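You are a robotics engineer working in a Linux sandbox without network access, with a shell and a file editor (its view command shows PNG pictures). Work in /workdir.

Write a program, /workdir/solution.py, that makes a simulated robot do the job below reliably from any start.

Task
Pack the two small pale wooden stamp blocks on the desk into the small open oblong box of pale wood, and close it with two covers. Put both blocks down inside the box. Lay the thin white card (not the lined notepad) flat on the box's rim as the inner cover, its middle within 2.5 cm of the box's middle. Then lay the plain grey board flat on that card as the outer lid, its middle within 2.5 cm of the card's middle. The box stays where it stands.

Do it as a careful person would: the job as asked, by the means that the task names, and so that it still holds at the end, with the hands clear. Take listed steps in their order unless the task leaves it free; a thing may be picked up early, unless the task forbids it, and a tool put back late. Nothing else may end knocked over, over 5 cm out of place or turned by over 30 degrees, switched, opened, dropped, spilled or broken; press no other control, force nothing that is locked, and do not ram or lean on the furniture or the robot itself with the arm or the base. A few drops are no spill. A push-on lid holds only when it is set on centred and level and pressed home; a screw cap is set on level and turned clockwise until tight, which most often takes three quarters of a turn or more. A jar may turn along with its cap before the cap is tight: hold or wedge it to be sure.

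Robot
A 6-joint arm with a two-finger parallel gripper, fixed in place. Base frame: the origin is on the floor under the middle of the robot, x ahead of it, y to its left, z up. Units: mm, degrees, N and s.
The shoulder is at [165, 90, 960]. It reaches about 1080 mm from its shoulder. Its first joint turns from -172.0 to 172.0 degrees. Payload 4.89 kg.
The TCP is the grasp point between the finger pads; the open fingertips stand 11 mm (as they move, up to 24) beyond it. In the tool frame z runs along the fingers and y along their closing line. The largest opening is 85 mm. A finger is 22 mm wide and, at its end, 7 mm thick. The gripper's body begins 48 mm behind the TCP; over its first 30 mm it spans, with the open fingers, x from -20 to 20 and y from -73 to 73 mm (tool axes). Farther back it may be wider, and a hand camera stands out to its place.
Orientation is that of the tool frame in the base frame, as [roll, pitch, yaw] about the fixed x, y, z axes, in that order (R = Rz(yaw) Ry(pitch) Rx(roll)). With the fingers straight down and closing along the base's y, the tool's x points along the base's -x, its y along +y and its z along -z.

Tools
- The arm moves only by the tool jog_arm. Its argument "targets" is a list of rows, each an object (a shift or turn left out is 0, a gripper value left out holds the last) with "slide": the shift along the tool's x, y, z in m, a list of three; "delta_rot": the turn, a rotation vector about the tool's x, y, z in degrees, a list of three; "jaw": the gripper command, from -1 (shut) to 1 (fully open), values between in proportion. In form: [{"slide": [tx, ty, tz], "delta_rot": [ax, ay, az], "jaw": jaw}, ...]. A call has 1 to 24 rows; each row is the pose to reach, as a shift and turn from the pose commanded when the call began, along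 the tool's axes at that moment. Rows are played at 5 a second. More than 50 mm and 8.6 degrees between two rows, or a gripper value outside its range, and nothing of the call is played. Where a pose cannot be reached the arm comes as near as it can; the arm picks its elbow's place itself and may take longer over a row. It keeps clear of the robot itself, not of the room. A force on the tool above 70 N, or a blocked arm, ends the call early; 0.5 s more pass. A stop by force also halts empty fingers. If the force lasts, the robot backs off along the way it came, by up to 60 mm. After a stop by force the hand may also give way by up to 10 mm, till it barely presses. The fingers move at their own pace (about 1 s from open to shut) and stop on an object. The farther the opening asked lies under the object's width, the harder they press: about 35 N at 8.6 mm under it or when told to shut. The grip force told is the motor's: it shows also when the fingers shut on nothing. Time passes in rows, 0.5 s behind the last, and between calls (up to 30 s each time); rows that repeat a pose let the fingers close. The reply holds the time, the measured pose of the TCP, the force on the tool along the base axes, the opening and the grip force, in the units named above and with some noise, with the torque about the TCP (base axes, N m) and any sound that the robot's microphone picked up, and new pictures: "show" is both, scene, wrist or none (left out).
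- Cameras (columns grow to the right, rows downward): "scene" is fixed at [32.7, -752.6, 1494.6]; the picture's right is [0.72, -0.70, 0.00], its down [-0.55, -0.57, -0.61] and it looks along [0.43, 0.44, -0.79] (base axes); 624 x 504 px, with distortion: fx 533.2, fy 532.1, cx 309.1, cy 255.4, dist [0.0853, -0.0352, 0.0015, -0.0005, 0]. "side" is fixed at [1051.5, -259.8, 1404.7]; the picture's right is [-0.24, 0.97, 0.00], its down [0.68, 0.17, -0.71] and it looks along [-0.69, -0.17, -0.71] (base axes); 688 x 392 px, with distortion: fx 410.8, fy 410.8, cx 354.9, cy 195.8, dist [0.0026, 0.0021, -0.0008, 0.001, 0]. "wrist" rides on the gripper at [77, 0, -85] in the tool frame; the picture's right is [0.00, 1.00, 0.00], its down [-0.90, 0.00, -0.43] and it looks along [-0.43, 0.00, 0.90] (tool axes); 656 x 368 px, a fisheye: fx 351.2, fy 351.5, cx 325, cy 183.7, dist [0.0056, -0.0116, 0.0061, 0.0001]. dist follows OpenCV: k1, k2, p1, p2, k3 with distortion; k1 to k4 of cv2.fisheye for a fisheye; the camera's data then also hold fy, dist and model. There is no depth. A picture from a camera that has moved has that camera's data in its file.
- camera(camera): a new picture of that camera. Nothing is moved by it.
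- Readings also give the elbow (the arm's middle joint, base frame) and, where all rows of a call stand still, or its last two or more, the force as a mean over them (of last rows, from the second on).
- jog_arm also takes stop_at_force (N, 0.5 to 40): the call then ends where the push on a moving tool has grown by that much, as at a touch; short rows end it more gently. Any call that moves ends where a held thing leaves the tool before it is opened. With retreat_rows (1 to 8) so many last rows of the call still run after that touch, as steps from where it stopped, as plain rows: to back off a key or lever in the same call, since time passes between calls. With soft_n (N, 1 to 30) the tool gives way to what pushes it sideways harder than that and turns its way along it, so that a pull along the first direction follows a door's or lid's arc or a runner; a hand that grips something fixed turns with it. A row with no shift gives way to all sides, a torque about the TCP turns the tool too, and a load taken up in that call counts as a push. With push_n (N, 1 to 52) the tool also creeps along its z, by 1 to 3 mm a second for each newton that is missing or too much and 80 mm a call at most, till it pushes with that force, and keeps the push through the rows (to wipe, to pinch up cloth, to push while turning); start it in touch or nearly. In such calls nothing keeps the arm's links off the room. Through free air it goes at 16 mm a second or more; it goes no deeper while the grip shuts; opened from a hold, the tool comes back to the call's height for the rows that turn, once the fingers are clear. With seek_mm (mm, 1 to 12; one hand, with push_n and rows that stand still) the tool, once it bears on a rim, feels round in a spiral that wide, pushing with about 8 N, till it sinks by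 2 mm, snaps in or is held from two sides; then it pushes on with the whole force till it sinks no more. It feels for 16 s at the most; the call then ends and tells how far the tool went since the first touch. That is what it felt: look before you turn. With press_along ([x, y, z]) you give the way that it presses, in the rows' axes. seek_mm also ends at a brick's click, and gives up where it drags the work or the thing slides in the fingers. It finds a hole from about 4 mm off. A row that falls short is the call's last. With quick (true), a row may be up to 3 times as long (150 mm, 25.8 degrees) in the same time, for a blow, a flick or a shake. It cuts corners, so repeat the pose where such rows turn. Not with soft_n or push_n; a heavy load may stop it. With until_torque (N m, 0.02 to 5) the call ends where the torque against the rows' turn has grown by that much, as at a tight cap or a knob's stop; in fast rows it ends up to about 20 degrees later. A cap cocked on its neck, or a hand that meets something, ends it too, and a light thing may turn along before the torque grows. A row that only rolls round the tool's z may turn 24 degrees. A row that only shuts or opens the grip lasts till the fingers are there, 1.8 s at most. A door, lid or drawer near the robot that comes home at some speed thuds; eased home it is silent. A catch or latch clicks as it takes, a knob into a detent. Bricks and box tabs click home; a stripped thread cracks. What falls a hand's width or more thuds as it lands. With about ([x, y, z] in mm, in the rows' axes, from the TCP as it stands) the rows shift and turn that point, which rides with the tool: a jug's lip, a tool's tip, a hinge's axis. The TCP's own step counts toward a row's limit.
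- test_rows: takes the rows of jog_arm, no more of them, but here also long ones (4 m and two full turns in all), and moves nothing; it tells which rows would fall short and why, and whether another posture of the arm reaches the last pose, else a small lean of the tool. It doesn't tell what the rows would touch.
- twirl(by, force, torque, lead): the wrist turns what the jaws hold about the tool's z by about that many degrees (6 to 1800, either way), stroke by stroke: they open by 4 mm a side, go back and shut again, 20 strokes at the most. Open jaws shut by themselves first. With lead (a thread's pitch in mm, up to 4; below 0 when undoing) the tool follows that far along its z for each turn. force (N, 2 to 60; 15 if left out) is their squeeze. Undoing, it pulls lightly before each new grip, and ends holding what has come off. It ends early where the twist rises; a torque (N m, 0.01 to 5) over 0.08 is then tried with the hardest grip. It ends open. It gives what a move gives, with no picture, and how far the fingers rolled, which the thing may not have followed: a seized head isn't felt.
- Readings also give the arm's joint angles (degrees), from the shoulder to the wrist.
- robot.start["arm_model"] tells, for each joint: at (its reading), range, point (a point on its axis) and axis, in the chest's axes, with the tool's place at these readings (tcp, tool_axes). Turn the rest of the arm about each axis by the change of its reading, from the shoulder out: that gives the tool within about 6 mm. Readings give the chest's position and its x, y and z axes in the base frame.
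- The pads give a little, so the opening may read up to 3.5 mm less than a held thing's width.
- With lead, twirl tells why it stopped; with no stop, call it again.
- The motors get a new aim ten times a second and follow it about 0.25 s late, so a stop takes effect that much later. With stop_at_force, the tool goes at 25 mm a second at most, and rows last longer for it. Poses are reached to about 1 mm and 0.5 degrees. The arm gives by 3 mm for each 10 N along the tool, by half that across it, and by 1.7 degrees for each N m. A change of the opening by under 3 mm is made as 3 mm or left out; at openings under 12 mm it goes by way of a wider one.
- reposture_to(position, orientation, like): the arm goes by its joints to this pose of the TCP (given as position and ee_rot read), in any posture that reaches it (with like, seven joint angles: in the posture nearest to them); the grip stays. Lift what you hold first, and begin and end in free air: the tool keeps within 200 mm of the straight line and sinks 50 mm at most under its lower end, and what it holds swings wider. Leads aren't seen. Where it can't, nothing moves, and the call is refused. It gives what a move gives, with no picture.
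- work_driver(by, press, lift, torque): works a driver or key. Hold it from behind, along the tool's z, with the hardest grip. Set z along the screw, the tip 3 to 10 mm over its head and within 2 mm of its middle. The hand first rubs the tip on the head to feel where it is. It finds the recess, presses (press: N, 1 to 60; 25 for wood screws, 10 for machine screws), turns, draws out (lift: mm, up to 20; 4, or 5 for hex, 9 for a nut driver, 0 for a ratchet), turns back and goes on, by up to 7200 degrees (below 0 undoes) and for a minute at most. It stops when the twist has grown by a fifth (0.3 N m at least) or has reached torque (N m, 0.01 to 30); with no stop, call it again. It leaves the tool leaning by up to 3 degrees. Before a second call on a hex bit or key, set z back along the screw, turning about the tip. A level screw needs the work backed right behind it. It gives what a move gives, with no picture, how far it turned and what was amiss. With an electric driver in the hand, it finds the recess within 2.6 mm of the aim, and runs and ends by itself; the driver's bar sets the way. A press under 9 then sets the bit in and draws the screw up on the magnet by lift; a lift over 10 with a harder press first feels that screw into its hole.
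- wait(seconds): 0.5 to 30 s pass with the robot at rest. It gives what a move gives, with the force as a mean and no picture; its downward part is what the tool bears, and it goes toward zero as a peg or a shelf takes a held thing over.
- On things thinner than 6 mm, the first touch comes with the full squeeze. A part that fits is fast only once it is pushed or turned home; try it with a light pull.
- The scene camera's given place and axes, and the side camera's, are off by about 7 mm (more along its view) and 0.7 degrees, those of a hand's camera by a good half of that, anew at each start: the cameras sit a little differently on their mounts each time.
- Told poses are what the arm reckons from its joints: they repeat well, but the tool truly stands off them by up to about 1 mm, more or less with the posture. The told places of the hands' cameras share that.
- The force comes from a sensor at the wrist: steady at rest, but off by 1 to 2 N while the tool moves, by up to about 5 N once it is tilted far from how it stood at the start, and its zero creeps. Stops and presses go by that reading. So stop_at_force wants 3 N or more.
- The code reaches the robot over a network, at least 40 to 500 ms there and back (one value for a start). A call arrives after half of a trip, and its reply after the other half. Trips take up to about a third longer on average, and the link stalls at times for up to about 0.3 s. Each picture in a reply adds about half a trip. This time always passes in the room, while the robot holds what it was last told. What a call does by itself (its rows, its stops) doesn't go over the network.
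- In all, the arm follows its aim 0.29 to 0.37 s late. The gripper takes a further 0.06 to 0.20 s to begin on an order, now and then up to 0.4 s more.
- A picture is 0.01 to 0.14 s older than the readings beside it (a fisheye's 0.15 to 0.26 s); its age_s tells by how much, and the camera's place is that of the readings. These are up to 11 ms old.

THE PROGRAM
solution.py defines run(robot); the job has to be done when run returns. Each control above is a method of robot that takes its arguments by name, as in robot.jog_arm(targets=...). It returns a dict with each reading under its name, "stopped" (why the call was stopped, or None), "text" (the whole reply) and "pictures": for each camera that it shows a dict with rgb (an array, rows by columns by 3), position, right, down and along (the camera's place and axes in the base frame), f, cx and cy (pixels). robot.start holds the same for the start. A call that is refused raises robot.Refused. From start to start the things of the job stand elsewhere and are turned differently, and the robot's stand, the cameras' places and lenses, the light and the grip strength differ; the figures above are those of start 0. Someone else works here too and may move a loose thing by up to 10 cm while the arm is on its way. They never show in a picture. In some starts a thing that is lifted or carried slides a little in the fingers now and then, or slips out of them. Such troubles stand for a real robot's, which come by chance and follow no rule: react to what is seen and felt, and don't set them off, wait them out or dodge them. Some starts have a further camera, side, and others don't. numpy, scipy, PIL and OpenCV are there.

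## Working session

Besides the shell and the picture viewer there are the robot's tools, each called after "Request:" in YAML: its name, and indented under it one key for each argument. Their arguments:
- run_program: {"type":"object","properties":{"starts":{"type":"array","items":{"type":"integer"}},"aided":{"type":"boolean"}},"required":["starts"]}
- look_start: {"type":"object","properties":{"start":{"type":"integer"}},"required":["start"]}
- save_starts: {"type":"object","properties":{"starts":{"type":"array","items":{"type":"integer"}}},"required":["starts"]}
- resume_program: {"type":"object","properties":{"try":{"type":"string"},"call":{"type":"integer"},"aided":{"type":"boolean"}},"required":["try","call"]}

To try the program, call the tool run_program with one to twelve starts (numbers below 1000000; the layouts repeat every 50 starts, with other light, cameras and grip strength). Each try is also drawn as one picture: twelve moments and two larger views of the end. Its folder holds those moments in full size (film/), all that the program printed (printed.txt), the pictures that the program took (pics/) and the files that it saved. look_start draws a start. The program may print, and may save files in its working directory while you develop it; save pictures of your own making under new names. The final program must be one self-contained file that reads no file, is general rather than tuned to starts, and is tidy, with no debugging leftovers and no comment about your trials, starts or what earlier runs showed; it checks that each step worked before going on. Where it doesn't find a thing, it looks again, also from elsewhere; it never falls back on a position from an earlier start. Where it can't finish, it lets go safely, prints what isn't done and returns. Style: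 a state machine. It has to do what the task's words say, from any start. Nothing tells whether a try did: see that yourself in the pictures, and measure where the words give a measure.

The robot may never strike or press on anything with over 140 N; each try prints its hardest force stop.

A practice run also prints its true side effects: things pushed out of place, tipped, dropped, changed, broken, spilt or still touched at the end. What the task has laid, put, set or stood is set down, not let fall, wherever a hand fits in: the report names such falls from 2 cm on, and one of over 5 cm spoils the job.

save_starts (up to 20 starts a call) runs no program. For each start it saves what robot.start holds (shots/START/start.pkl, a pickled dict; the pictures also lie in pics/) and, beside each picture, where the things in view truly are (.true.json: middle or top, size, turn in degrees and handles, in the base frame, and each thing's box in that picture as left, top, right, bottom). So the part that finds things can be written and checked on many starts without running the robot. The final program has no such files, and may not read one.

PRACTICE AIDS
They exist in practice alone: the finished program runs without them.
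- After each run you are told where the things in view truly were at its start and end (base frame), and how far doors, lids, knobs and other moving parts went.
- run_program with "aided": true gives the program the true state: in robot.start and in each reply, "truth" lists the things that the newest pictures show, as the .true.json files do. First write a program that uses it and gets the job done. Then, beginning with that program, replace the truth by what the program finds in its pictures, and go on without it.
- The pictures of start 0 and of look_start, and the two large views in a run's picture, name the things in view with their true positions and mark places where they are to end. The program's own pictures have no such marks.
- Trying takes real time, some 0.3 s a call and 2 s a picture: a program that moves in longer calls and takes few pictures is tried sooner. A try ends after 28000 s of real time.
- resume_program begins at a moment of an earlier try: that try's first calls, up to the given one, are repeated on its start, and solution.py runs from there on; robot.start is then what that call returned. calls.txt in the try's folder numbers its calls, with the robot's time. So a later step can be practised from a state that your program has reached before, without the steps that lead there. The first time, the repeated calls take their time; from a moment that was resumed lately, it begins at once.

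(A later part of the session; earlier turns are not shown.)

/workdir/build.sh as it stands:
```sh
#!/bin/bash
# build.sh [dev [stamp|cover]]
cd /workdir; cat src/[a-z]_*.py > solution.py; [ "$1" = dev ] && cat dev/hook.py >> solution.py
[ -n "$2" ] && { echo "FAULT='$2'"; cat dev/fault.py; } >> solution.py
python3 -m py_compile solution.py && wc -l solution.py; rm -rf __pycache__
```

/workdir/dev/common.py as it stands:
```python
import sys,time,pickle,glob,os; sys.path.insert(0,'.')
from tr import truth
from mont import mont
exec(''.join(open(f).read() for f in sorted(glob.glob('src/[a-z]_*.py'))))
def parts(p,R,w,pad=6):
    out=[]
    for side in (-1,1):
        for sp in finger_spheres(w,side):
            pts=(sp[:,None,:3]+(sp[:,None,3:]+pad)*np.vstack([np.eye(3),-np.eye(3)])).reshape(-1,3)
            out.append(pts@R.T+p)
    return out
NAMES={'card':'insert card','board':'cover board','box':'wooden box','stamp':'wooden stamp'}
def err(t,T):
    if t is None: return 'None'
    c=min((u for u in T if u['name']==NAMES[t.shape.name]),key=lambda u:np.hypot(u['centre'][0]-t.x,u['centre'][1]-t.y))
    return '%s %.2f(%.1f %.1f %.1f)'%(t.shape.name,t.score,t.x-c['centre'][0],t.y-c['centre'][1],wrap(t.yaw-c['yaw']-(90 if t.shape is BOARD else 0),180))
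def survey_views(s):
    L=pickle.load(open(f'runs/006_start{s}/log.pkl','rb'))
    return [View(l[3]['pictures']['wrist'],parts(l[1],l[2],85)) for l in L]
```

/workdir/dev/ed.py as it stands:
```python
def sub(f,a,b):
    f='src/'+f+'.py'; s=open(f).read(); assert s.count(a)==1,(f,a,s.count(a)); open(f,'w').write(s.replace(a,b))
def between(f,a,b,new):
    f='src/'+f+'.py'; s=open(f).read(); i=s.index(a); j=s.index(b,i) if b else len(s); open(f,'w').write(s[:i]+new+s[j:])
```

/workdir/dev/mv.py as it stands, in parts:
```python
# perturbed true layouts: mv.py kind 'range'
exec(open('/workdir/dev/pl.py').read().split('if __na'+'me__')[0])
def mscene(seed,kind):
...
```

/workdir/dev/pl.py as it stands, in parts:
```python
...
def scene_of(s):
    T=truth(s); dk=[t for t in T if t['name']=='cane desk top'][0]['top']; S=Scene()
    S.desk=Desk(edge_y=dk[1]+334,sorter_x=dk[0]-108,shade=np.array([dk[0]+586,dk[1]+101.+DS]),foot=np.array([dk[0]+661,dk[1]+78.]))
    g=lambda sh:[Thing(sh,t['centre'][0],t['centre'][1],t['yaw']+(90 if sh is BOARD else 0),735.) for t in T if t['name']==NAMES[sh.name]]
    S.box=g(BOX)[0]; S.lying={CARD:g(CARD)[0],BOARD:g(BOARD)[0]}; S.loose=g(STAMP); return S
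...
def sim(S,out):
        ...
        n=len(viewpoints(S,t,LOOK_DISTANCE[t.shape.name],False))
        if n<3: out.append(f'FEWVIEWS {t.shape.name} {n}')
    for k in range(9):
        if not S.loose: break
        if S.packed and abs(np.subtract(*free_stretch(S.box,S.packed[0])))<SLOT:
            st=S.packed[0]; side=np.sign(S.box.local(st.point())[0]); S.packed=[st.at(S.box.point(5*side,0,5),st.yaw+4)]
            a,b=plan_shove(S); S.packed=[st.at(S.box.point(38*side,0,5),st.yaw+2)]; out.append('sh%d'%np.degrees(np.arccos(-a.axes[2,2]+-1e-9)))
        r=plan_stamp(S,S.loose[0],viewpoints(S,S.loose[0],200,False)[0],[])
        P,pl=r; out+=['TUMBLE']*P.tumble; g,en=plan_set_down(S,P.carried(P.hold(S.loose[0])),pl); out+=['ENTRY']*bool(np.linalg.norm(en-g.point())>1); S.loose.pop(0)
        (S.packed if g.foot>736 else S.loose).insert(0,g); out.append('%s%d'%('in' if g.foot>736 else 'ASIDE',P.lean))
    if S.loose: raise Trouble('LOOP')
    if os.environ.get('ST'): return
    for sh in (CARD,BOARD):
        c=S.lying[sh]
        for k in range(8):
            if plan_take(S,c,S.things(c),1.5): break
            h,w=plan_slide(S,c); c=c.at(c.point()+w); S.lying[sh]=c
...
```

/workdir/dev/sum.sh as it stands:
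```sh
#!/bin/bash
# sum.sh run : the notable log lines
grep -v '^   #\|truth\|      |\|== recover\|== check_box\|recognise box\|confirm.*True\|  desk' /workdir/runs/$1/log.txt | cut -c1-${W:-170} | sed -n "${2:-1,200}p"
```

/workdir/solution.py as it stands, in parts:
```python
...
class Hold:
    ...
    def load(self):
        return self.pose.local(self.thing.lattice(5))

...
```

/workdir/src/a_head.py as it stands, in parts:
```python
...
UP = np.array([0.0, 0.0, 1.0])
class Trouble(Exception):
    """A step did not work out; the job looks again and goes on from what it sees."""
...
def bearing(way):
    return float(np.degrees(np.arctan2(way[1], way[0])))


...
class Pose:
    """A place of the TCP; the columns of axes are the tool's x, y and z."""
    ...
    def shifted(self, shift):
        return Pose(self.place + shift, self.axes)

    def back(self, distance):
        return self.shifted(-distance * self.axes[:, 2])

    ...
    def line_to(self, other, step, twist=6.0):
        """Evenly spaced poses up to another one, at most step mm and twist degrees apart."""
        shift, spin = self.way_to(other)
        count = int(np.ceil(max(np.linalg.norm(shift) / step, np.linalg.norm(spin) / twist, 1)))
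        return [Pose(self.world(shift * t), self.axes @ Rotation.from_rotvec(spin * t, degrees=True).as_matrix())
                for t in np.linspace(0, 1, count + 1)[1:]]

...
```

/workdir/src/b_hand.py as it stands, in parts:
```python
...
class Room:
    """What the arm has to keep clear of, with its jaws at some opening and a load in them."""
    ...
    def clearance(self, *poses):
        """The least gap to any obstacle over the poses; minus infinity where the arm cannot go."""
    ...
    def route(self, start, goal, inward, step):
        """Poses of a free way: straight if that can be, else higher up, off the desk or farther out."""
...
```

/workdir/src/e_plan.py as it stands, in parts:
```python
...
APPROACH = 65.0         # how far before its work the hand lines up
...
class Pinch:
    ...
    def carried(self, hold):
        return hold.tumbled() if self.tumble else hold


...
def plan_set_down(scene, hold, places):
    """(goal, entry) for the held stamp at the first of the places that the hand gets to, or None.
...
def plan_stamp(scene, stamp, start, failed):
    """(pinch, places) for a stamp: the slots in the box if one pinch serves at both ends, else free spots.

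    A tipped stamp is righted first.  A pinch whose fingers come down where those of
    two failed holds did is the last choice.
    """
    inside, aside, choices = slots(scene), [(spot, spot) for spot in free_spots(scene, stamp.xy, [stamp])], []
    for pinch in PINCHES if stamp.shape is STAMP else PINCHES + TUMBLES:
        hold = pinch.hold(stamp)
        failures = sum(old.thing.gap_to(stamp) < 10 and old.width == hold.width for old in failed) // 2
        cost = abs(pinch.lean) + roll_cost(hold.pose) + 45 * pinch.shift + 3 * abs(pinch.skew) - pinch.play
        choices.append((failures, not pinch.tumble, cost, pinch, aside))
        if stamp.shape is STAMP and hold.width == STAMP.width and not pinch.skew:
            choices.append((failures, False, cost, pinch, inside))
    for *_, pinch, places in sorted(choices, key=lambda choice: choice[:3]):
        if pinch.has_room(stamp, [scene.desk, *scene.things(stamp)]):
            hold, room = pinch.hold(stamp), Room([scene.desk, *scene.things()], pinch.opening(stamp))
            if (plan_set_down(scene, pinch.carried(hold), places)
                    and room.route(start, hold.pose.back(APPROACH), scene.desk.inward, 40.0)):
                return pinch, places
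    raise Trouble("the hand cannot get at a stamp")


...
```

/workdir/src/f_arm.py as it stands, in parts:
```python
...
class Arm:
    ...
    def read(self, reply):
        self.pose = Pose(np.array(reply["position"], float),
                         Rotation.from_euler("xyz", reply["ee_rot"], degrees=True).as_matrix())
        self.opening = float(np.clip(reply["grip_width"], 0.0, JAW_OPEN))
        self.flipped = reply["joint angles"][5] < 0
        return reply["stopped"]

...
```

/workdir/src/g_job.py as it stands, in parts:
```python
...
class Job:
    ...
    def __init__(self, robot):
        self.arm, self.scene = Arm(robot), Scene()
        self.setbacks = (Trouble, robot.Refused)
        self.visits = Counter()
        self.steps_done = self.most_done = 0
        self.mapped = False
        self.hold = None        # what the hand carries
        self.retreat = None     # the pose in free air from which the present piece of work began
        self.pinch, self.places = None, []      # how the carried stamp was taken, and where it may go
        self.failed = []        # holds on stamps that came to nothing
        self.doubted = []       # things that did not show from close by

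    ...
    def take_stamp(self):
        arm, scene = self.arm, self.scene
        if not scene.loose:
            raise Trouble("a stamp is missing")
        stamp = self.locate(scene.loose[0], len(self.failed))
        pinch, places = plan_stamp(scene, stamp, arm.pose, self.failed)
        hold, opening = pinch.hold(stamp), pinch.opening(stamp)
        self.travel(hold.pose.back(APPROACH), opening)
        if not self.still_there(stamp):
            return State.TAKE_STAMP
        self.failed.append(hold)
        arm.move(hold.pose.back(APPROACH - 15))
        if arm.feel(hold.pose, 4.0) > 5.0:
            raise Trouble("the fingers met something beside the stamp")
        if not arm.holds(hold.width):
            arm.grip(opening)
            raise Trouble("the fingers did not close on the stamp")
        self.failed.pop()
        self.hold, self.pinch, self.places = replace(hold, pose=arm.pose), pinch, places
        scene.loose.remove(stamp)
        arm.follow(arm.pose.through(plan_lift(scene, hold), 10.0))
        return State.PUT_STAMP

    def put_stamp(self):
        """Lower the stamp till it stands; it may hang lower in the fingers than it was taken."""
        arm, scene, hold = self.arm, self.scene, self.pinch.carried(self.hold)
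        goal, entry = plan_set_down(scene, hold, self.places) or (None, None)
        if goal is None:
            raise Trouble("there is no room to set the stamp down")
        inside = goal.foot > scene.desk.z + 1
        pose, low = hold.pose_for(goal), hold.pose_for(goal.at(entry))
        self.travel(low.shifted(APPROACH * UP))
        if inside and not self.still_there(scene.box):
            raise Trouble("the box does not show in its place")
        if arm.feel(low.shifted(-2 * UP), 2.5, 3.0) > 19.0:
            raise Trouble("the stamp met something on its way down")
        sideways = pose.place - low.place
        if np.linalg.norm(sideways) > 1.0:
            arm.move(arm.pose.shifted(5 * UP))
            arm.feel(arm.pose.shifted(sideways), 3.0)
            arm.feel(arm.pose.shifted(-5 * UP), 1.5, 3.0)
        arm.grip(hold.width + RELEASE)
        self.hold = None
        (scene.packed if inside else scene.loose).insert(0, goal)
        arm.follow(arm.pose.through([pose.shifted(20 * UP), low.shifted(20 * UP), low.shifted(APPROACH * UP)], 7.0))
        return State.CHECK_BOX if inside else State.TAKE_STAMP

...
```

```bash
cd /workdir && cat > /tmp/e3.py <<'EOF'
import sys; sys.path.insert(0,'dev')
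from ed import *
sub('e_plan','''    """(pinch, places) for a stamp: the slots in the box if one pinch serves at both ends, else free spots.
''','''    """(pinch, goal, entry) for a stamp: into the box if one pinch serves at both ends, else to a free spot.
''')
sub('e_plan','''            if (plan_set_down(scene, pinch.carried(hold), places)
                    and room.route(start, hold.pose.back(APPROACH), scene.desk.inward, 40.0)):
                return pinch, places
''','''            set_down = plan_set_down(scene, pinch.carried(hold), places)
            if set_down and room.route(start, hold.pose.back(APPROACH), scene.desk.inward, 40.0):
                return pinch, *set_down
''')
sub('g_job','''        self.pinch, self.places = None, []      # how the carried stamp was taken, and where it may go
''','''        self.errand = None      # how the carried stamp was taken, and where it goes
''')
sub('g_job','''        pinch, places = plan_stamp(scene, stamp, arm.pose, self.failed)
        hold, opening''','''        self.errand = plan_stamp(scene, stamp, arm.pose, self.failed)
        pinch = self.errand[0]
        hold, opening''')
sub('g_job','''        self.hold, self.pinch, self.places = replace(hold, pose=arm.pose), pinch, places
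''','''        self.hold = replace(hold, pose=arm.pose)
''')
sub('g_job','''        arm, scene, hold = self.arm, self.scene, self.pinch.carried(self.hold)
        goal, entry = plan_set_down(scene, hold, self.places) or (None, None)
        if goal is None:
            raise Trouble("there is no room to set the stamp down")
        inside = goal.foot > scene.desk.z + 1
''','''        arm, scene, (pinch, goal, entry) = self.arm, self.scene, self.errand
        hold, inside = pinch.carried(self.hold), goal.foot > scene.desk.z + 1
''')
s=open('dev/pl.py').read()
s=s.replace("P,pl=r; out+=['TUMBLE']*P.tumble; g,en=plan_set_down(S,P.carried(P.hold(S.loose[0])),pl);","P,g,en=r; out+=['TUMBLE']*P.tumble;")
open('dev/pl.py','w').write(s)
EOF
python3 /tmp/e3.py && ./build.sh dev && cat dev/mv.py | head -30
```

```text
1833 solution.py
# perturbed true layouts: mv.py kind 'range'
exec(open('/workdir/dev/pl.py').read().split('if __na'+'me__')[0])
def mscene(seed,kind):
    r=np.random.default_rng(seed); S=scene_of(seed%40); d=S.desk
    t={'stamp':S.loose[r.integers(2)],'card':S.lying[CARD],'board':S.lying[BOARD],'box':S.box}[kind]
    for k in range(500):
        n=t.at(t.point()+r.uniform(50,100)*heading(r.uniform(0,360)),t.yaw+r.uniform(-5,5)); P=n.lattice(9)
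        if d.depth(P).min()<0 or P[:,0].min()<d.sorter_x+20 or P[:,0].max()>d.sorter_x+108+720: continue
        if np.linalg.norm(P[:,:2]-d.foot,axis=1).min()<80: continue
        if all(min(o.distance(P).min(),n.distance(o.lattice(9)).min())>10 for o in S.things(t)): break
    if os.environ.get('TIP'): n=replace(n,shape=[STAMP_ON_SIDE,STAMP_ON_END,STAMP_ON_BACK][seed%3],yaw=r.uniform(0,360))
    S.update(t,n)
    if kind=='stamp':
        S.loose.sort(key=lambda s:s is n)
    return S,n
if __name__=='__main__':
  kind=sys.argv[1]
  for s in eval(sys.argv[2]):
    t0=time.time(); o=[]; S,n=mscene(s,kind)
    try:
        sim(S,o)
    except Trouble as e: o+=['FAIL',e]
    print(s,*o,'%.0fs'%(time.time()-t0),'rel shade',(n.xy-S.desk.shade).round(),'yaw %.0f'%n.yaw,'rel box',(n.xy-S.box.xy).round(),'depth %.0f'%S.desk.depth(n.xy),flush=True)
```

Request:
run_program:
  starts: [52,55,57,58,59,61,62,63,85,87]
  aided: true

```text
start 52: the program ran to its end; ended at 418 s after 161 calls; force stops 0; side effects: none; picture: runs/019_start52/film.png
truly, at the start (base frame, mm): wooden stamp middle [565.0, -605.0, 746.0], turned 39.0 degrees; wooden box middle [731.0, -528.0, 760.0], turned 5.0 degrees; wooden stamp middle [481.0, -652.0, 746.0], turned 0.0 degrees; insert card middle [528.0, -510.0, 735.0], turned 0.0 degrees; cane desk top top [150.0, -745.0, 735.0], turned 0.0 degrees; cover board middle [393.0, -593.0, 737.0], turned 0.0 degrees
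truly, at the end (base frame, mm): wooden stamp middle [750.0, -526.0, 751.0], turned -85.0 degrees; wooden box middle [730.0, -528.0, 760.0], turned 5.0 degrees; wooden stamp middle [692.0, -529.0, 751.0], turned -86.0 degrees; insert card middle [732.0, -524.0, 785.0], turned 5.0 degrees; cane desk top top [150.0, -745.0, 735.0], turned 0.0 degrees; cover board middle [732.0, -520.0, 788.0], turned 5.0 degrees; desk lamp shade middle [736.0, -644.0, 923.0], turned to -0.0 degrees (shut 0.0, open 50.0)
truly, parts that move: desk lamp shade turns from 0 (shut) to 50 (open) degrees: -0 at the start, -0 to -0 on the way, -0 at the end; keyboard delete key slides from 0 (shut) to 2 (open) mm: -0 at the start, -0 to -0 on the way, -0 at the end; acrylic file sorter drawer slides from 0 (shut) to 150 (open) mm: 0 at the start, 0 to 0 on the way, 0 at the end; keyboard zero key slides from 0 (shut) to 2 (open) mm: -0 at the start, -0 to -0 on the way, -0 at the end; desk lamp button slides from 0 (shut) to 2 (open) mm: -0 at the start, -0 to -0 on the way, -0 at the end; keyboard dash key slides from 0 (shut) to 2 (open) mm: -0 at the start, -0 to -0 on the way, -0 at the end; keyboard enter key slides from 0 (shut) to 2 (open) mm: -0 at the start, -0 to -0 on the way, -0 at the end; keyboard p key slides from 0 (shut) to 2 (open) mm: -0 at the start, -0 to -0 on the way, -0 at the end
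PUT_STAMP: the stamp met something on its way down
Done.
MD CB TS PS R S CB TS PS CB MR CB TS TS PS CB SC SC TC LC CC SC SC TC LC CC | t 418 calls 161 pics 38 real 631

start 55: the program ran to its end; ended at 340 s after 133 calls; force stops 0; side effects: none; picture: runs/019_start55/film.png
truly, at the start (base frame, mm): wooden stamp middle [404.0, -596.0, 746.0], turned -105.0 degrees; wooden box middle [695.0, -537.0, 760.0], turned 5.0 degrees; wooden stamp middle [273.0, -670.0, 746.0], turned -52.0 degrees; insert card middle [450.0, -516.0, 735.0], turned 0.0 degrees; cane desk top top [50.0, -795.0, 735.0], turned 0.0 degrees; cover board middle [130.0, -595.0, 737.0], turned 0.0 degrees; desk lamp shade middle [636.0, -694.0, 923.0], turned to -0.0 degrees (shut 0.0, open 50.0); file folder middle [-82.0, -644.0, 987.0], turned -3.0 degrees
truly, at the end (base frame, mm): wooden stamp middle [716.0, -536.0, 751.0], turned -85.0 degrees; wooden box middle [695.0, -537.0, 760.0], turned 5.0 degrees; wooden stamp middle [657.0, -539.0, 751.0], turned -86.0 degrees; insert card middle [693.0, -530.0, 785.0], turned 5.0 degrees; cane desk top top [50.0, -795.0, 735.0], turned 0.0 degrees; cover board middle [693.0, -525.0, 788.0], turned 5.0 degrees; desk lamp shade middle [636.0, -694.0, 923.0], turned to -0.0 degrees (shut 0.0, open 50.0)
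truly, parts that move: desk lamp shade turns from 0 (shut) to 50 (open) degrees: -0 at the start, -0 to -0 on the way, -0 at the end; desk lamp button slides from 0 (shut) to 2 (open) mm: -0 at the start, -0 to -0 on the way, -0 at the end; keyboard delete key slides from 0 (shut) to 2 (open) mm: -0 at the start, -0 to -0 on the way, -0 at the end; keyboard zero key slides from 0 (shut) to 2 (open) mm: -0 at the start, -0 to -0 on the way, -0 at the end; keyboard dash key slides from 0 (shut) to 2 (open) mm: -0 at the start, -0 to -0 on the way, -0 at the end; keyboard nine key slides from 0 (shut) to 2 (open) mm: -0 at the start, -0 to -0 on the way, -0 at the end; keyboard p key slides from 0 (shut) to 2 (open) mm: -0 at the start, -0 to -0 on the way, -0 at the end; keyboard enter key slides from 0 (shut) to 2 (open) mm: -0 at the start, -0 to -0 on the way, -0 at the end
Done.
MD CB TS PS CB MR CB TS PS CB SC SC TC LC CC SC SC SC TC LC CC | t 340 calls 133 pics 29 real 487

start 57: the program ran to its end; ended at 350 s after 132 calls; force stops 0; side effects: none; picture: runs/019_start57/film.png
truly, at the start (base frame, mm): wooden stamp middle [357.0, -665.0, 746.0], turned 106.0 degrees; wooden box middle [667.0, -577.0, 760.0], turned 5.0 degrees; wooden stamp middle [478.0, -675.0, 746.0], turned 130.0 degrees; insert card middle [468.0, -558.0, 735.0], turned 0.0 degrees; cane desk top top [100.0, -795.0, 735.0], turned 0.0 degrees; cover board middle [172.0, -558.0, 737.0], turned 0.0 degrees; file folder middle [-32.0, -644.0, 987.0], turned -3.0 degrees; file folder middle [-48.0, -649.0, 984.0], turned -3.0 degrees; spiral notebook middle [-64.0, -653.0, 977.0], turned -3.0 degrees; sketchbook middle [-80.0, -659.0, 962.0], turned -3.0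 degrees; journal middle [-96.0, -659.0, 962.0], turned -3.0 degrees; planner middle [-122.0, -657.0, 959.0], turned -3.0 degrees; book middle [-146.0, -671.0, 942.0], turned -3.0 degrees; acrylic file sorter middle [-165.0, -635.0, 862.0], turned -3.0 degrees; file folder middle [-195.0, -638.0, 987.0], turned -3.0 degrees; book middle [-170.0, -670.0, 944.0], turned -3.0 degrees
truly, at the end (base frame, mm): wooden stamp middle [704.0, -575.0, 751.0], turned 96.0 degrees; wooden box middle [667.0, -577.0, 760.0], turned 5.0 degrees; wooden stamp middle [646.0, -580.0, 751.0], turned 95.0 degrees; insert card middle [666.0, -573.0, 785.0], turned 5.0 degrees; cane desk top top [100.0, -795.0, 735.0], turned 0.0 degrees; cover board middle [664.0, -571.0, 788.0], turned 5.0 degrees; desk lamp shade middle [686.0, -694.0, 923.0], turned to -0.0 degrees (shut 0.0, open 50.0)
truly, parts that move: desk lamp shade turns from 0 (shut) to 50 (open) degrees: -0 at the start, -0 to -0 on the way, -0 at the end; desk lamp button slides from 0 (shut) to 2 (open) mm: -0 at the start, -0 to -0 on the way, -0 at the end; keyboard delete key slides from 0 (shut) to 2 (open) mm: -0 at the start, -0 to -0 on the way, -0 at the end; keyboard zero key slides from 0 (shut) to 2 (open) mm: -0 at the start, -0 to -0 on the way, -0 at the end; keyboard dash key slides from 0 (shut) to 2 (open) mm: -0 at the start, -0 to -0 on the way, -0 at the end; keyboard nine key slides from 0 (shut) to 2 (open) mm: -0 at the start, -0 to -0 on the way, -0 at the end; keyboard eight key slides from 0 (shut) to 2 (open) mm: -0 at the start, -0 to -0 on the way, -0 at the end; keyboard p key slides from 0 (shut) to 2 (open) mm: -0 at the start, -0 to -0 on the way, -0 at the end
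Done.
MD CB TS PS CB MR CB TS PS CB SC SC TC LC CC SC SC SC TC LC CC | t 350 calls 132 pics 29 real 505

start 58: the program ran to its end; ended at 413 s after 161 calls; force stops 0; side effects: none; picture: runs/019_start58/film.png
truly, at the start (base frame, mm): wooden stamp middle [569.0, -535.0, 746.0], turned 84.0 degrees; wooden box middle [670.0, -529.0, 760.0], turned 5.0 degrees; wooden stamp middle [423.0, -616.0, 746.0], turned 141.0 degrees; insert card middle [482.0, -455.0, 735.0], turned 0.0 degrees; cane desk top top [50.0, -745.0, 735.0], turned 0.0 degrees; cover board middle [229.0, -499.0, 737.0], turned 0.0 degrees; file folder middle [-82.0, -594.0, 987.0], turned -3.0 degrees; file folder middle [-98.0, -599.0, 984.0], turned -3.0 degrees; spiral notebook middle [-114.0, -603.0, 977.0], turned -3.0 degrees; sketchbook middle [-130.0, -609.0, 962.0], turned -3.0 degrees; journal middle [-146.0, -609.0, 962.0], turned -3.0 degrees; planner middle [-172.0, -607.0, 959.0], turned -3.0 degrees; file folder middle [-245.0, -588.0, 987.0], turned -3.0 degrees; book middle [-196.0, -621.0, 942.0], turned -3.0 degrees; book middle [-220.0, -620.0, 944.0], turned -3.0 degrees; ring binder middle [-296.0, -586.0, 977.0], turned -3.0 degrees
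truly, at the end (base frame, mm): wooden stamp middle [689.0, -528.0, 751.0], turned 95.0 degrees; wooden box middle [670.0, -529.0, 760.0], turned 5.0 degrees; wooden stamp middle [632.0, -532.0, 751.0], turned 94.0 degrees; insert card middle [669.0, -525.0, 785.0], turned 5.0 degrees; cane desk top top [50.0, -745.0, 735.0], turned 0.0 degrees; cover board middle [670.0, -520.0, 788.0], turned 5.0 degrees; desk lamp shade middle [636.0, -644.0, 923.0], turned to -0.0 degrees (shut 0.0, open 50.0)
truly, parts that move: desk lamp shade turns from 0 (shut) to 50 (open) degrees: -0 at the start, -0 to -0 on the way, -0 at the end; desk lamp button slides from 0 (shut) to 2 (open) mm: -0 at the start, -0 to -0 on the way, -0 at the end; keyboard delete key slides from 0 (shut) to 2 (open) mm: -0 at the start, -0 to -0 on the way, -0 at the end; keyboard dash key slides from 0 (shut) to 2 (open) mm: -0 at the start, -0 to -0 on the way, -0 at the end; keyboard zero key slides from 0 (shut) to 2 (open) mm: -0 at the start, -0 to -0 on the way, -0 at the end; keyboard nine key slides from 0 (shut) to 2 (open) mm: -0 at the start, -0 to -0 on the way, -0 at the end; keyboard p key slides from 0 (shut) to 2 (open) mm: -0 at the start, -0 to -0 on the way, -0 at the end; keyboard enter key slides from 0 (shut) to 2 (open) mm: -0 at the start, -0 to -0 on the way, -0 at the end
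TAKE_STAMP: the fingers did not close on the stamp
Done.
MD CB TS R S CB TS PS CB MR CB TS PS TS PS CB SC SC TC LC CC SC SC TC LC CC | t 413 calls 161 pics 37 real 597

start 59: the program ran to its end; ended at 358 s after 138 calls; force stops 0; side effects: none; picture: runs/019_start59/film.png
truly, at the start (base frame, mm): wooden stamp middle [326.0, -631.0, 746.0], turned 175.0 degrees; wooden box middle [558.0, -606.0, 760.0], turned 5.0 degrees; wooden stamp middle [312.0, -476.0, 746.0], turned -110.0 degrees; insert card middle [517.0, -464.0, 735.0], turned 0.0 degrees; cane desk top top [100.0, -745.0, 735.0], turned 0.0 degrees; cover board middle [141.0, -524.0, 737.0], turned 0.0 degrees; file folder middle [-48.0, -599.0, 984.0], turned -3.0 degrees; file folder middle [-32.0, -594.0, 987.0], turned -3.0 degrees; spiral notebook middle [-64.0, -603.0, 977.0], turned -3.0 degrees; sketchbook middle [-80.0, -609.0, 962.0], turned -3.0 degrees; journal middle [-96.0, -609.0, 962.0], turned -3.0 degrees; planner middle [-122.0, -607.0, 959.0], turned -3.0 degrees; book middle [-146.0, -621.0, 942.0], turned -3.0 degrees; book middle [-170.0, -620.0, 944.0], turned -3.0 degrees; file folder middle [-195.0, -588.0, 987.0], turned -3.0 degrees; padded envelope middle [-210.0, -588.0, 984.0], turned -3.0 degrees
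truly, at the end (base frame, mm): wooden stamp middle [538.0, -608.0, 751.0], turned -85.0 degrees; wooden box middle [558.0, -606.0, 760.0], turned 5.0 degrees; wooden stamp middle [596.0, -606.0, 751.0], turned 96.0 degrees; insert card middle [558.0, -601.0, 785.0], turned 5.0 degrees; cane desk top top [100.0, -745.0, 735.0], turned 0.0 degrees; cover board middle [558.0, -605.0, 788.0], turned 4.0 degrees; desk lamp shade middle [686.0, -644.0, 923.0], turned to -0.0 degrees (shut 0.0, open 50.0)
truly, parts that move: desk lamp shade turns from 0 (shut) to 50 (open) degrees: -0 at the start, -0 to -0 on the way, -0 at the end; keyboard delete key slides from 0 (shut) to 2 (open) mm: -0 at the start, -0 to -0 on the way, -0 at the end; keyboard dash key slides from 0 (shut) to 2 (open) mm: -0 at the start, -0 to -0 on the way, -0 at the end; keyboard zero key slides from 0 (shut) to 2 (open) mm: -0 at the start, -0 to -0 on the way, -0 at the end; keyboard enter key slides from 0 (shut) to 2 (open) mm: -0 at the start, -0 to -0 on the way, -0 at the end; keyboard p key slides from 0 (shut) to 2 (open) mm: -0 at the start, -0 to -0 on the way, -0 at the end; keyboard nine key slides from 0 (shut) to 2 (open) mm: -0 at the start, -0 to -0 on the way, -0 at the end; desk lamp button slides from 0 (shut) to 2 (open) mm: -0 at the start, -0 to -0 on the way, -0 at the end
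Done.
MD CB TS PS CB MR CB TS PS CB SC SC TC LC CC SC SC SC TC LC CC | t 358 calls 138 pics 29 real 522

start 61: the program ran to its end; ended at 424 s after 159 calls; force stops 0; side effects: none; picture: runs/019_start61/film.png
truly, at the start (base frame, mm): wooden stamp middle [421.0, -549.0, 746.0], turned 158.0 degrees; wooden box middle [728.0, -573.0, 760.0], turned 5.0 degrees; wooden stamp middle [212.0, -728.0, 746.0], turned -82.0 degrees; insert card middle [541.0, -550.0, 735.0], turned 0.0 degrees; cane desk top top [100.0, -795.0, 735.0], turned 0.0 degrees; cover board middle [191.0, -578.0, 737.0], turned 0.0 degrees; file folder middle [-32.0, -644.0, 987.0], turned -3.0 degrees; file folder middle [-48.0, -649.0, 984.0], turned -3.0 degrees
truly, at the end (base frame, mm): wooden stamp middle [746.0, -570.0, 751.0], turned 95.0 degrees; wooden box middle [728.0, -573.0, 760.0], turned 5.0 degrees; wooden stamp middle [688.0, -577.0, 751.0], turned -86.0 degrees; insert card middle [727.0, -567.0, 785.0], turned 5.0 degrees; cane desk top top [100.0, -795.0, 735.0], turned 0.0 degrees; cover board middle [728.0, -564.0, 788.0], turned 5.0 degrees; desk lamp shade middle [686.0, -694.0, 923.0], turned to -0.0 degrees (shut 0.0, open 50.0)
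truly, parts that move: desk lamp shade turns from 0 (shut) to 50 (open) degrees: -0 at the start, -0 to -0 on the way, -0 at the end; desk lamp button slides from 0 (shut) to 2 (open) mm: -0 at the start, -0 to -0 on the way, -0 at the end; keyboard delete key slides from 0 (shut) to 2 (open) mm: -0 at the start, -0 to -0 on the way, -0 at the end; keyboard dash key slides from 0 (shut) to 2 (open) mm: -0 at the start, -0 to -0 on the way, -0 at the end; keyboard zero key slides from 0 (shut) to 2 (open) mm: -0 at the start, -0 to -0 on the way, -0 at the end; keyboard nine key slides from 0 (shut) to 2 (open) mm: -0 at the start, -0 to -0 on the way, -0 at the end; keyboard p key slides from 0 (shut) to 2 (open) mm: -0 at the start, -0 to -0 on the way, -0 at the end; keyboard enter key slides from 0 (shut) to 2 (open) mm: -0 at the start, -0 to -0 on the way, -0 at the end
TAKE_STAMP: the fingers met something beside the stamp
Done.
MD CB TS R S CB TS TS PS CB MR CB TS PS CB SC SC TC LC CC SC SC SC TC LC CC | t 424 calls 159 pics 39 real 660

start 62: the program ran to its end; ended at 418 s after 147 calls; force stops 0; side effects: none; picture: runs/019_start62/film.png
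truly, at the start (base frame, mm): wooden stamp middle [539.0, -607.0, 746.0], turned 98.0 degrees; wooden box middle [717.0, -560.0, 760.0], turned 5.0 degrees; wooden stamp middle [423.0, -549.0, 746.0], turned 162.0 degrees; insert card middle [558.0, -511.0, 735.0], turned 0.0 degrees; cane desk top top [150.0, -795.0, 735.0], turned 0.0 degrees; cover board middle [274.0, -604.0, 737.0], turned 0.0 degrees
truly, at the end (base frame, mm): wooden stamp middle [697.0, -562.0, 751.0], turned 95.0 degrees; wooden box middle [717.0, -560.0, 760.0], turned 5.0 degrees; wooden stamp middle [756.0, -555.0, 751.0], turned 96.0 degrees; insert card middle [717.0, -555.0, 785.0], turned 5.0 degrees; cane desk top top [150.0, -795.0, 735.0], turned 0.0 degrees; cover board middle [716.0, -551.0, 788.0], turned 5.0 degrees; desk lamp shade middle [736.0, -694.0, 923.0], turned to -0.0 degrees (shut 0.0, open 50.0)
truly, parts that move: desk lamp shade turns from 0 (shut) to 50 (open) degrees: -0 at the start, -0 to -0 on the way, -0 at the end; keyboard delete key slides from 0 (shut) to 2 (open) mm: -0 at the start, -0 to -0 on the way, -0 at the end; keyboard dash key slides from 0 (shut) to 2 (open) mm: -0 at the start, -0 to -0 on the way, -0 at the end; desk lamp button slides from 0 (shut) to 2 (open) mm: -0 at the start, -0 to -0 on the way, -0 at the end; keyboard zero key slides from 0 (shut) to 2 (open) mm: -0 at the start, -0 to -0 on the way, -0 at the end; keyboard enter key slides from 0 (shut) to 2 (open) mm: -0 at the start, -0 to -0 on the way, -0 at the end; keyboard p key slides from 0 (shut) to 2 (open) mm: -0 at the start, -0 to -0 on the way, -0 at the end; keyboard nine key slides from 0 (shut) to 2 (open) mm: -0 at the start, -0 to -0 on the way,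 -0 at the end
TAKE_STAMP: the fingers did not close on the stamp
Done.
MD CB TS R S CB TS PS CB MR CB TS PS CB SC SC TC LC CC SC SC TC LC CC | t 417 calls 147 pics 35 real 607

start 63: the program ran to its end; ended at 352 s after 141 calls; force stops 0; side effects: none; picture: runs/019_start63/film.png
truly, at the start (base frame, mm): wooden stamp middle [648.0, -590.0, 746.0], turned -134.0 degrees; wooden box middle [775.0, -551.0, 760.0], turned 5.0 degrees; wooden stamp middle [507.0, -560.0, 746.0], turned 156.0 degrees; insert card middle [326.0, -673.0, 735.0], turned 0.0 degrees; cane desk top top [100.0, -795.0, 735.0], turned 0.0 degrees; cover board middle [249.0, -541.0, 737.0], turned 0.0 degrees; file folder middle [-32.0, -644.0, 987.0], turned -3.0 degrees; file folder middle [-48.0, -649.0, 984.0], turned -3.0 degrees; spiral notebook middle [-64.0, -653.0, 977.0], turned -3.0 degrees; journal middle [-96.0, -659.0, 962.0], turned -3.0 degrees; planner middle [-122.0, -657.0, 959.0], turned -3.0 degrees; book middle [-170.0, -670.0, 944.0], turned -3.0 degrees; file folder middle [-195.0, -638.0, 987.0], turned -3.0 degrees; padded envelope middle [-210.0, -638.0, 984.0], turned -3.0 degrees; acrylic file sorter middle [-165.0, -635.0, 862.0], turned -3.0 degrees; spiral notebook middle [-225.0, -637.0, 973.0], turned -3.0 degrees
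truly, at the end (base frame, mm): wooden stamp middle [796.0, -550.0, 751.0], turned -85.0 degrees; wooden box middle [775.0, -551.0, 760.0], turned 5.0 degrees; wooden stamp middle [740.0, -554.0, 751.0], turned 93.0 degrees; insert card middle [774.0, -545.0, 785.0], turned 4.0 degrees; cane desk top top [100.0, -795.0, 735.0], turned 0.0 degrees; cover board middle [774.0, -541.0, 788.0], turned 4.0 degrees; desk lamp shade middle [686.0, -694.0, 923.0], turned to -0.0 degrees (shut 0.0, open 50.0)
truly, parts that move: desk lamp shade turns from 0 (shut) to 50 (open) degrees: -0 at the start, -0 to -0 on the way, -0 at the end; desk lamp button slides from 0 (shut) to 2 (open) mm: -0 at the start, -0 to -0 on the way, -0 at the end; keyboard delete key slides from 0 (shut) to 2 (open) mm: -0 at the start, -0 to -0 on the way, -0 at the end; keyboard dash key slides from 0 (shut) to 2 (open) mm: -0 at the start, -0 to -0 on the way, -0 at the end; keyboard zero key slides from 0 (shut) to 2 (open) mm: -0 at the start, -0 to -0 on the way, -0 at the end; keyboard nine key slides from 0 (shut) to 2 (open) mm: -0 at the start, -0 to -0 on the way, -0 at the end; keyboard p key slides from 0 (shut) to 2 (open) mm: -0 at the start, -0 to -0 on the way, -0 at the end; keyboard enter key slides from 0 (shut) to 2 (open) mm: -0 at the start, -0 to -0 on the way, -0 at the end
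Done.
MD CB TS PS CB MR CB TS PS CB SC SC SC SC TC LC CC SC SC TC LC CC | t 352 calls 141 pics 31 real 508

start 85: the program ran to its end; ended at 390 s after 156 calls; force stops 0; side effects: none; picture: runs/019_start85/film.png
truly, at the start (base frame, mm): wooden stamp middle [342.0, -620.0, 746.0], turned -86.0 degrees; wooden box middle [646.0, -495.0, 760.0], turned 5.0 degrees; wooden stamp middle [257.0, -588.0, 746.0], turned -135.0 degrees; insert card middle [390.0, -480.0, 735.0], turned 0.0 degrees; cane desk top top [100.0, -745.0, 735.0], turned 0.0 degrees; cover board middle [147.0, -576.0, 737.0], turned 0.0 degrees; desk lamp shade middle [686.0, -644.0, 923.0], turned to -0.0 degrees (shut 0.0, open 50.0)
truly, at the end (base frame, mm): wooden stamp middle [628.0, -497.0, 751.0], turned -85.0 degrees; wooden box middle [646.0, -495.0, 760.0], turned 5.0 degrees; wooden stamp middle [685.0, -491.0, 751.0], turned -84.0 degrees; insert card middle [647.0, -490.0, 785.0], turned 6.0 degrees; cane desk top top [100.0, -745.0, 735.0], turned 0.0 degrees; cover board middle [647.0, -486.0, 788.0], turned 6.0 degrees; desk lamp shade middle [686.0, -644.0, 923.0], turned to -0.0 degrees (shut 0.0, open 50.0)
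truly, parts that move: desk lamp shade turns from 0 (shut) to 50 (open) degrees: -0 at the start, -0 to -0 on the way, -0 at the end; keyboard delete key slides from 0 (shut) to 2 (open) mm: -0 at the start, -0 to -0 on the way, -0 at the end; keyboard dash key slides from 0 (shut) to 2 (open) mm: -0 at the start, -0 to -0 on the way, -0 at the end; keyboard zero key slides from 0 (shut) to 2 (open) mm: -0 at the start, -0 to -0 on the way, -0 at the end; keyboard enter key slides from 0 (shut) to 2 (open) mm: -0 at the start, -0 to -0 on the way, -0 at the end; keyboard p key slides from 0 (shut) to 2 (open) mm: -0 at the start, -0 to -0 on the way, -0 at the end; keyboard nine key slides from 0 (shut) to 2 (open) mm: -0 at the start, -0 to -0 on the way, -0 at the end; keyboard eight key slides from 0 (shut) to 2 (open) mm: -0 at the start, -0 to -0 on the way, -0 at the end
TAKE_STAMP: the fingers did not close on the stamp
Done.
MD CB TS PS CB MR CB TS R S CB TS PS CB SC SC TC LC CC SC SC SC TC LC CC | t 390 calls 156 pics 37 real 576

start 87: the program ran to its end; ended at 439 s after 148 calls; force stops 0; side effects: none; picture: runs/019_start87/film.png
truly, at the start (base frame, mm): wooden stamp middle [534.0, -710.0, 746.0], turned -89.0 degrees; wooden box middle [780.0, -579.0, 760.0], turned 5.0 degrees; wooden stamp middle [625.0, -693.0, 746.0], turned 28.0 degrees; insert card middle [480.0, -621.0, 735.0], turned 0.0 degrees; cane desk top top [100.0, -795.0, 735.0], turned 0.0 degrees; cover board middle [288.0, -526.0, 737.0], turned 0.0 degrees; file folder middle [-32.0, -644.0, 987.0], turned -3.0 degrees; file folder middle [-48.0, -649.0, 984.0], turned -3.0 degrees; spiral notebook middle [-64.0, -653.0, 977.0], turned -3.0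 degrees; sketchbook middle [-80.0, -659.0, 962.0], turned -3.0 degrees; journal middle [-96.0, -659.0, 962.0], turned -3.0 degrees; planner middle [-122.0, -657.0, 959.0], turned -3.0 degrees; file folder middle [-195.0, -638.0, 987.0], turned -3.0 degrees; book middle [-170.0, -670.0, 944.0], turned -3.0 degrees; padded envelope middle [-210.0, -638.0, 984.0], turned -3.0 degrees; spiral notebook middle [-225.0, -637.0, 973.0], turned -3.0 degrees
truly, at the end (base frame, mm): wooden stamp middle [745.0, -583.0, 751.0], turned -86.0 degrees; wooden box middle [780.0, -579.0, 760.0], turned 5.0 degrees; wooden stamp middle [801.0, -578.0, 751.0], turned -85.0 degrees; insert card middle [780.0, -573.0, 785.0], turned 5.0 degrees; cane desk top top [100.0, -795.0, 735.0], turned 0.0 degrees; cover board middle [782.0, -570.0, 788.0], turned 6.0 degrees; desk lamp shade middle [686.0, -694.0, 923.0], turned to -0.0 degrees (shut 0.0, open 50.0)
truly, parts that move: desk lamp shade turns from 0 (shut) to 50 (open) degrees: -0 at the start, -0 to -0 on the way, -0 at the end; desk lamp button slides from 0 (shut) to 2 (open) mm: -0 at the start, -0 to -0 on the way, -0 at the end; keyboard delete key slides from 0 (shut) to 2 (open) mm: -0 at the start, -0 to -0 on the way, -0 at the end; keyboard zero key slides from 0 (shut) to 2 (open) mm: -0 at the start, -0 to -0 on the way, -0 at the end; keyboard dash key slides from 0 (shut) to 2 (open) mm: -0 at the start, -0 to -0 on the way, -0 at the end; keyboard nine key slides from 0 (shut) to 2 (open) mm: -0 at the start, -0 to -0 on the way, -0 at the end; keyboard p key slides from 0 (shut) to 2 (open) mm: -0 at the start, -0 to -0 on the way, -0 at the end; keyboard enter key slides from 0 (shut) to 2 (open) mm: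 -0 at the start, -0 to -0 on the way, -0 at the end
Done.
MD CB TS PS CB MR CB TS PS TS PS CB SC SC TC LC CC SC SC SC TC LC CC | t 439 calls 148 pics 31 real 612
```

```bash
cd /workdir; for s in 52 61; do echo "--- $s"; grep -B10 -A0 '^!!' runs/019_start$s/log.txt | grep -v '      |' | cut -c1-170; done; grep 'MOVED\|SLID wooden' runs/019*/log.txt | sed 's/runs.//; s/.log.txt:\*\*//; s/\.0//g; s/wooden //' | cut -c1-130; W=150 dev/sum.sh 019_start52 '1,32' | grep 'stamp'
```

```text
--- 52
   #30 jog n14 {'stop_at_force': 4.0} t85 p[477.0, -652.1, 768.6] F[0.1, -0.3, -0.6] w50.0 q[-73, 49, 81, 136, 71, -71] 
   #31 jog n2  t87 p[477.0, -652.1, 768.8] F[0.1, -0.3, -0.4] w34.9 q[-73, 49, 81, 136, 71, -71] 
      truth wooden stamp ([511.0, -651.0, 747.0], 4.0, 0)
   #32 jog n9  t89 p[454.9, -652.0, 829.4] F[0.2, 0.0, -1.4] w34.9 q[-75, 42, 82, 130, 70, -73] 
** SLID wooden stamp take_stamp # 32 [-28.   2.  10.] ([489.0, -650.0, 807.0], 5.0, 0)
== put_stamp call 32 t 89.2
   #33 jog n17  t93 p[725.0, -525.3, 839.8] F[1.0, 0.1, 0.2] w34.4 q[-43, 52, 64, 132, 103, 40] 
   #34 camera
  confirm box True
   #35 jog n24 {'stop_at_force': 3.0} t97 p[725.0, -525.4, 818.0] F[0.8, 0.8, 0.6] w34.4 q[-43, 53, 65, 134, 103, 40] stopped in row 11: the force on the tool changed by 
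!! Trouble('the stamp met something on its way down')
--- 61
   #25 camera
  recognise stamp stamp@(420,-547,735,y-22) s1.00 e(-0.8 1.7 -0.1)
   plan_stamp Pinch(quarter=2, lean=14, shift=0.0, skew=0, play=16, tumble=False)
   #26 jog n2  t80 p[420.3, -581.0, 866.6] F[0.5, 0.3, -0.2] w50.4 q[-69, 33, 87, 121, 89, 20] 
   #27 jog n13  t83 p[402.8, -540.6, 831.4] F[-0.3, -0.4, 1.1] w50.4 q[-73, 28, 106, 144, 79, -50] 
   #28 camera
  confirm stamp True
   #29 jog n2  t84 p[407.4, -541.4, 817.4] F[-0.5, -0.2, 1.0] w50.4 q[-73, 30, 106, 146, 79, -50] 
   #30 jog n14 {'stop_at_force': 4.0} t88 p[415.9, -546.5, 774.1] F[-0.2, 0.2, 1.5] w50.4 q[-72, 36, 105, 150, 79, -50] stopped in row 14: the force on the tool changed b
** MOVED wooden stamp ([433.0, -496.0, 746.0], 160.0, 0) from ([421.0, -549.0, 746.0], 158.0, 0) take_stamp # 30
!! Trouble('the fingers met something beside the stamp')
019_start52 MOVED stamp ([511, -647, 746], -1, 0) from ([481, -652, 746], 0, 0) take_stamp # 29
019_start52 SLID stamp take_stamp # 32 [-28.   2.  10.] ([489, -650, 807], 5, 0)
019_start58 MOVED stamp ([369, -561, 746], 143, 0) from ([423, -616, 746], 141, 0) take_stamp # 30
019_start61 MOVED stamp ([433, -496, 746], 160, 0) from ([421, -549, 746], 158, 0) take_stamp # 30
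019_start62 MOVED stamp ([393, -599, 747], 157, 0) from ([423, -549, 746], 162, 0) take_stamp # 29
019_start62 MOVED stamp ([382, -618, 746], 161, 0) from ([393, -599, 747], 157, 0) take_stamp # 30
019_start85 MOVED stamp ([397, -625, 746], -93, 0) from ([342, -620, 746], -86, 0) take_stamp # 54
019_start87 SLID stamp put_stamp # 33 [ 0.1 -0.1  2.6] ([773, -580, 818], -85, 3)
019_start87 SLID stamp put_stamp # 72 [-0.2 -0.7  4.5] ([770, -538, 810], -113, 4)
== take_stamp call 23 t 70.7
  recognise stamp stamp@(481,-652,735,y-0) s0.98 e(0.4 -0.0 -0.4)
   plan_stamp Pinch(quarter=2, lean=20, shift=0.0, skew=0, play=16, tumble=False)
** MOVED wooden stamp ([511.0, -647.0, 746.0], -1.0, 0) from ([481.0, -652.0, 746.0], 0.0, 0) take_stamp # 29
** SLID wooden stamp take_stamp # 32 [-28.   2.  10.] ([489.0, -650.0, 807.0], 5.0, 0)
== put_stamp call 32 t 89.2
!! Trouble('the stamp met something on its way down')
== take_stamp call 54 t 158.6
  recognise stamp stamp@(512,-651,735,y3) s1.00 e(0.6 -0.1 0.4)
   plan_stamp Pinch(quarter=2, lean=20, shift=0.0, skew=0, play=16, tumble=False)
== put_stamp call 63 t 177.2
  packed stamp@(725,-527,740,y95) s1.00 e(0.1 -0.4 -0.0)
  packed stamp@(693,-530,740,y90) s1.00 e(1.1 -1.3 -4.0)
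== take_stamp call 79 t 216.6
  recognise stamp stamp@(566,-605,735,y39) s1.00 e(0.8 0.3 -0.5)
   plan_stamp Pinch(quarter=2, lean=20, shift=0.0, skew=0, play=16, tumble=False)
  confirm stamp False
== take_stamp call 84 t 226.6
  recognise stamp stamp@(566,-605,735,y39) s1.00 e(0.7 0.4 -0.4)
   plan_stamp Pinch(quarter=2, lean=20, shift=0.0, skew=0, play=16, tumble=False)
  confirm stamp False
== put_stamp call 93 t 246.5
  packed stamp@(750,-527,740,y95) s1.00 e(0.1 -0.8 0.0) stamp@(693,-530,740,y90) s0.96 e(1.2 -1.3 -4.0)
```

```bash
cd /workdir && python3 - <<'EOF'
import pickle,numpy as np,collections
c=collections.Counter(); P=[]
for s in range(40):
    d=pickle.load(open(f'shots/{s}/start.pkl','rb'))
    c[(tuple(np.round(d['chest position'],0)+0.0),tuple(np.round(d['arm_model']['joints'][1]['point'] if isinstance(d['arm_model'],dict) and 'joints' in d['arm_model'] else [0],0)), d['pictures']['wrist'].get('model'), d['pictures']['wrist']['rgb'].shape)]+=1
    P.append(list(d['position'])+list(d['ee_rot']))
for k,v in c.most_common(12): print(k,v)
P=np.array(P); print(P.min(0),P.max(0))
print({k:(v if k!='joints' else v[:2]) for k,v in d['arm_model'].items()} if isinstance(d['arm_model'],dict) else d['arm_model'][:2])
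EOF
awk 'length>120 {print FILENAME": "FNR": "length}' src/*.py; python3 -m pyflakes solution.py 2>&1 | head
```

```text
((np.float64(0.0), np.float64(0.0), np.float64(960.0)), (np.int64(0),), 'fisheye', (368, 656, 3)) 40
[-7.500e+01 -7.757e+02  8.679e+02 -1.800e+02 -2.000e-01 -1.800e+02] [6.4820e+02 2.0170e+02 1.1243e+03 1.8000e+02 1.0000e-01 1.8000e+02]
{'at': [-109.77, 43.53, 0.0, 32.01, 75.56, 90.0, -109.77], 'range': [[-170.0, 170.0], [-95.0, 112.0], [0.0, 0.0], [2.0, 164.0], [-66.0, 273.0], [-170.0, 170.0], [-175.0, 175.0]], 'point': [[60.0, 0.0, 0.0], [189.9, -46.7, 0.0], [189.9, -46.7, 0.0], [-32.4, -277.8, 308.2], [-160.8, -635.0, 406.1], [-41.3, -678.0, 406.1], [-75.1, -772.1, 306.1]], 'axis': [[0.0, 0.0, 1.0], [0.9411, -0.3382, 0.0], [0.0, 0.0, 0.0], [0.9411, -0.3382, 0.0], [-0.9411, 0.3382, 0.0], [0.3382, 0.9411, -0.0004], [-0.0001, -0.0004, -1.0]], 'slides': [False, False, False, False, False, False, False], 'tcp': [-75.1, -772.2, 164.1], 'tool_axes': [[-1.0, -0.0001, 0.0001], [-0.0001, 1.0, -0.0004], [-0.0001, -0.0004, -1.0]]}
src/b_hand.py: 56: 121
src/c_vision.py: 113: 122
src/c_vision.py: 155: 124
src/c_vision.py: 227: 125
src/c_vision.py: 304: 122
src/c_vision.py: 398: 123
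src/c_vision.py: 414: 122
src/e_plan.py: 167: 121
src/e_plan.py: 251: 122
src/f_arm.py: 68: 126
python3.13: No module named pyflakes
```

```bash
cd /workdir && cat > dev/h1.py <<'EOF'
exec(open('/workdir/dev/pl.py').read().split('if __na'+'me__')[0])
import pickle
rows=[]
for s in range(40):
    d=pickle.load(open(f'shots/{s}/start.pkl','rb')); S=scene_of(s)
    P=Pose(np.array(d['position']),Rotation.from_euler('xyz',d['ee_rot'],degrees=True).as_matrix())
    R=Room([S.desk],85); up=P.shifted(max(1165-P.place[2],0)*UP); g=Pose(np.array([300.,-400,1165]),P.axes)
    rows.append((s,*P.place.round(),round(bearing(P.axes[:,0])),*(P.place[:2]-S.desk.shade).round(),round(R.clearance(P),0),round(R.clearance(*P.line_to(up,10)),0),round(R.clearance(*up.line_to(g,10)),0)))
for r in sorted(rows,key=lambda r:min(r[-3:]))[:9]: print(*r)
print(sorted(int(r[2]) for r in rows))
EOF
python3 dev/h1.py
```

```text
3 15.0 -776.0 1124.0 -180 -721.0 -132.0 -44.0 -36.0 -3.0
39 -75.0 -772.0 1124.0 180 -761.0 -128.0 -44.0 -36.0 -3.0
32 19.0 -474.0 1044.0 -180 -667.0 170.0 -39.0 -30.0 14.0
33 75.0 -439.0 914.0 -180 -661.0 205.0 -37.0 -33.0 21.0
6 127.0 -551.0 1007.0 -180 -609.0 93.0 -34.0 -34.0 69.0
35 93.0 -510.0 1032.0 -180 -593.0 134.0 -18.0 -18.0 85.0
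20 -49.0 -558.0 1124.0 180 -685.0 136.0 -14.0 -14.0 -1.0
2 148.0 -450.0 936.0 -180 -588.0 194.0 -12.0 -12.0 87.0
5 5.0 -474.0 937.0 -180 -631.0 220.0 -9.0 -9.0 50.0
[-776, -772, -636, -609, -563, -558, -551, -541, -519, -512, -510, -499, -487, -486, -474, -474, -468, -466, -457, -457, -450, -447, -439, -439, -422, -413, -408, -402, -349, -325, -308, -237, -213, -208, -159, -106, -69, -18, -8, 202]
```

```bash
cd /workdir && python3 - <<'EOF'
import pickle,numpy as np
r=[]
for s in range(40):
    d=pickle.load(open(f'shots/{s}/start.pkl','rb')); p=np.array(d['position'])
    r.append((int(np.degrees(np.arctan2(p[1],p[0]-60))),int(np.hypot(p[0]-60,p[1])),int(p[2]),s))
print(sorted(r))
EOF
ls runs | sed 's/.*start//' | awk '{print $1%50}' | sort -n | uniq | tr '\n' ' '
```

```text
[(-101, 568, 1124, 20), (-99, 783, 1124, 39), (-96, 477, 937, 5), (-94, 475, 1044, 32), (-93, 777, 1124, 3), (-88, 439, 913, 33), (-87, 636, 975, 25), (-86, 510, 1031, 35), (-83, 555, 1007, 6), (-82, 461, 934, 22), (-78, 458, 936, 2), (-77, 458, 1037, 23), (-76, 478, 1040, 13), (-75, 627, 981, 8), (-73, 488, 1026, 1), (-69, 554, 1044, 19), (-69, 599, 994, 9), (-68, 523, 970, 17), (-67, 541, 987, 15), (-63, 606, 939, 7), (-60, 503, 957, 11), (-60, 556, 988, 37), (-58, 602, 961, 10), (-56, 483, 1019, 14), (-56, 493, 1003, 29), (-56, 508, 953, 4), (-54, 503, 975, 38), (-51, 580, 971, 16), (-47, 416, 956, 21), (-42, 516, 1022, 27), (-35, 562, 985, 18), (-32, 446, 988, 0), (-27, 465, 1021, 36), (-24, 494, 1003, 34), (-23, 395, 1033, 26), (-11, 541, 1015, 30), (-8, 458, 940, 24), (-2, 417, 1026, 31), (0, 549, 967, 12), (18, 621, 867, 28)]
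0 1 2 3 4 5 6 7 8 9 10 11 12 13 14 15 16 17 18 19 20 21 22 23 24 25 26 27 28 29 30 31 32 33 34 35 36 37 39 
```

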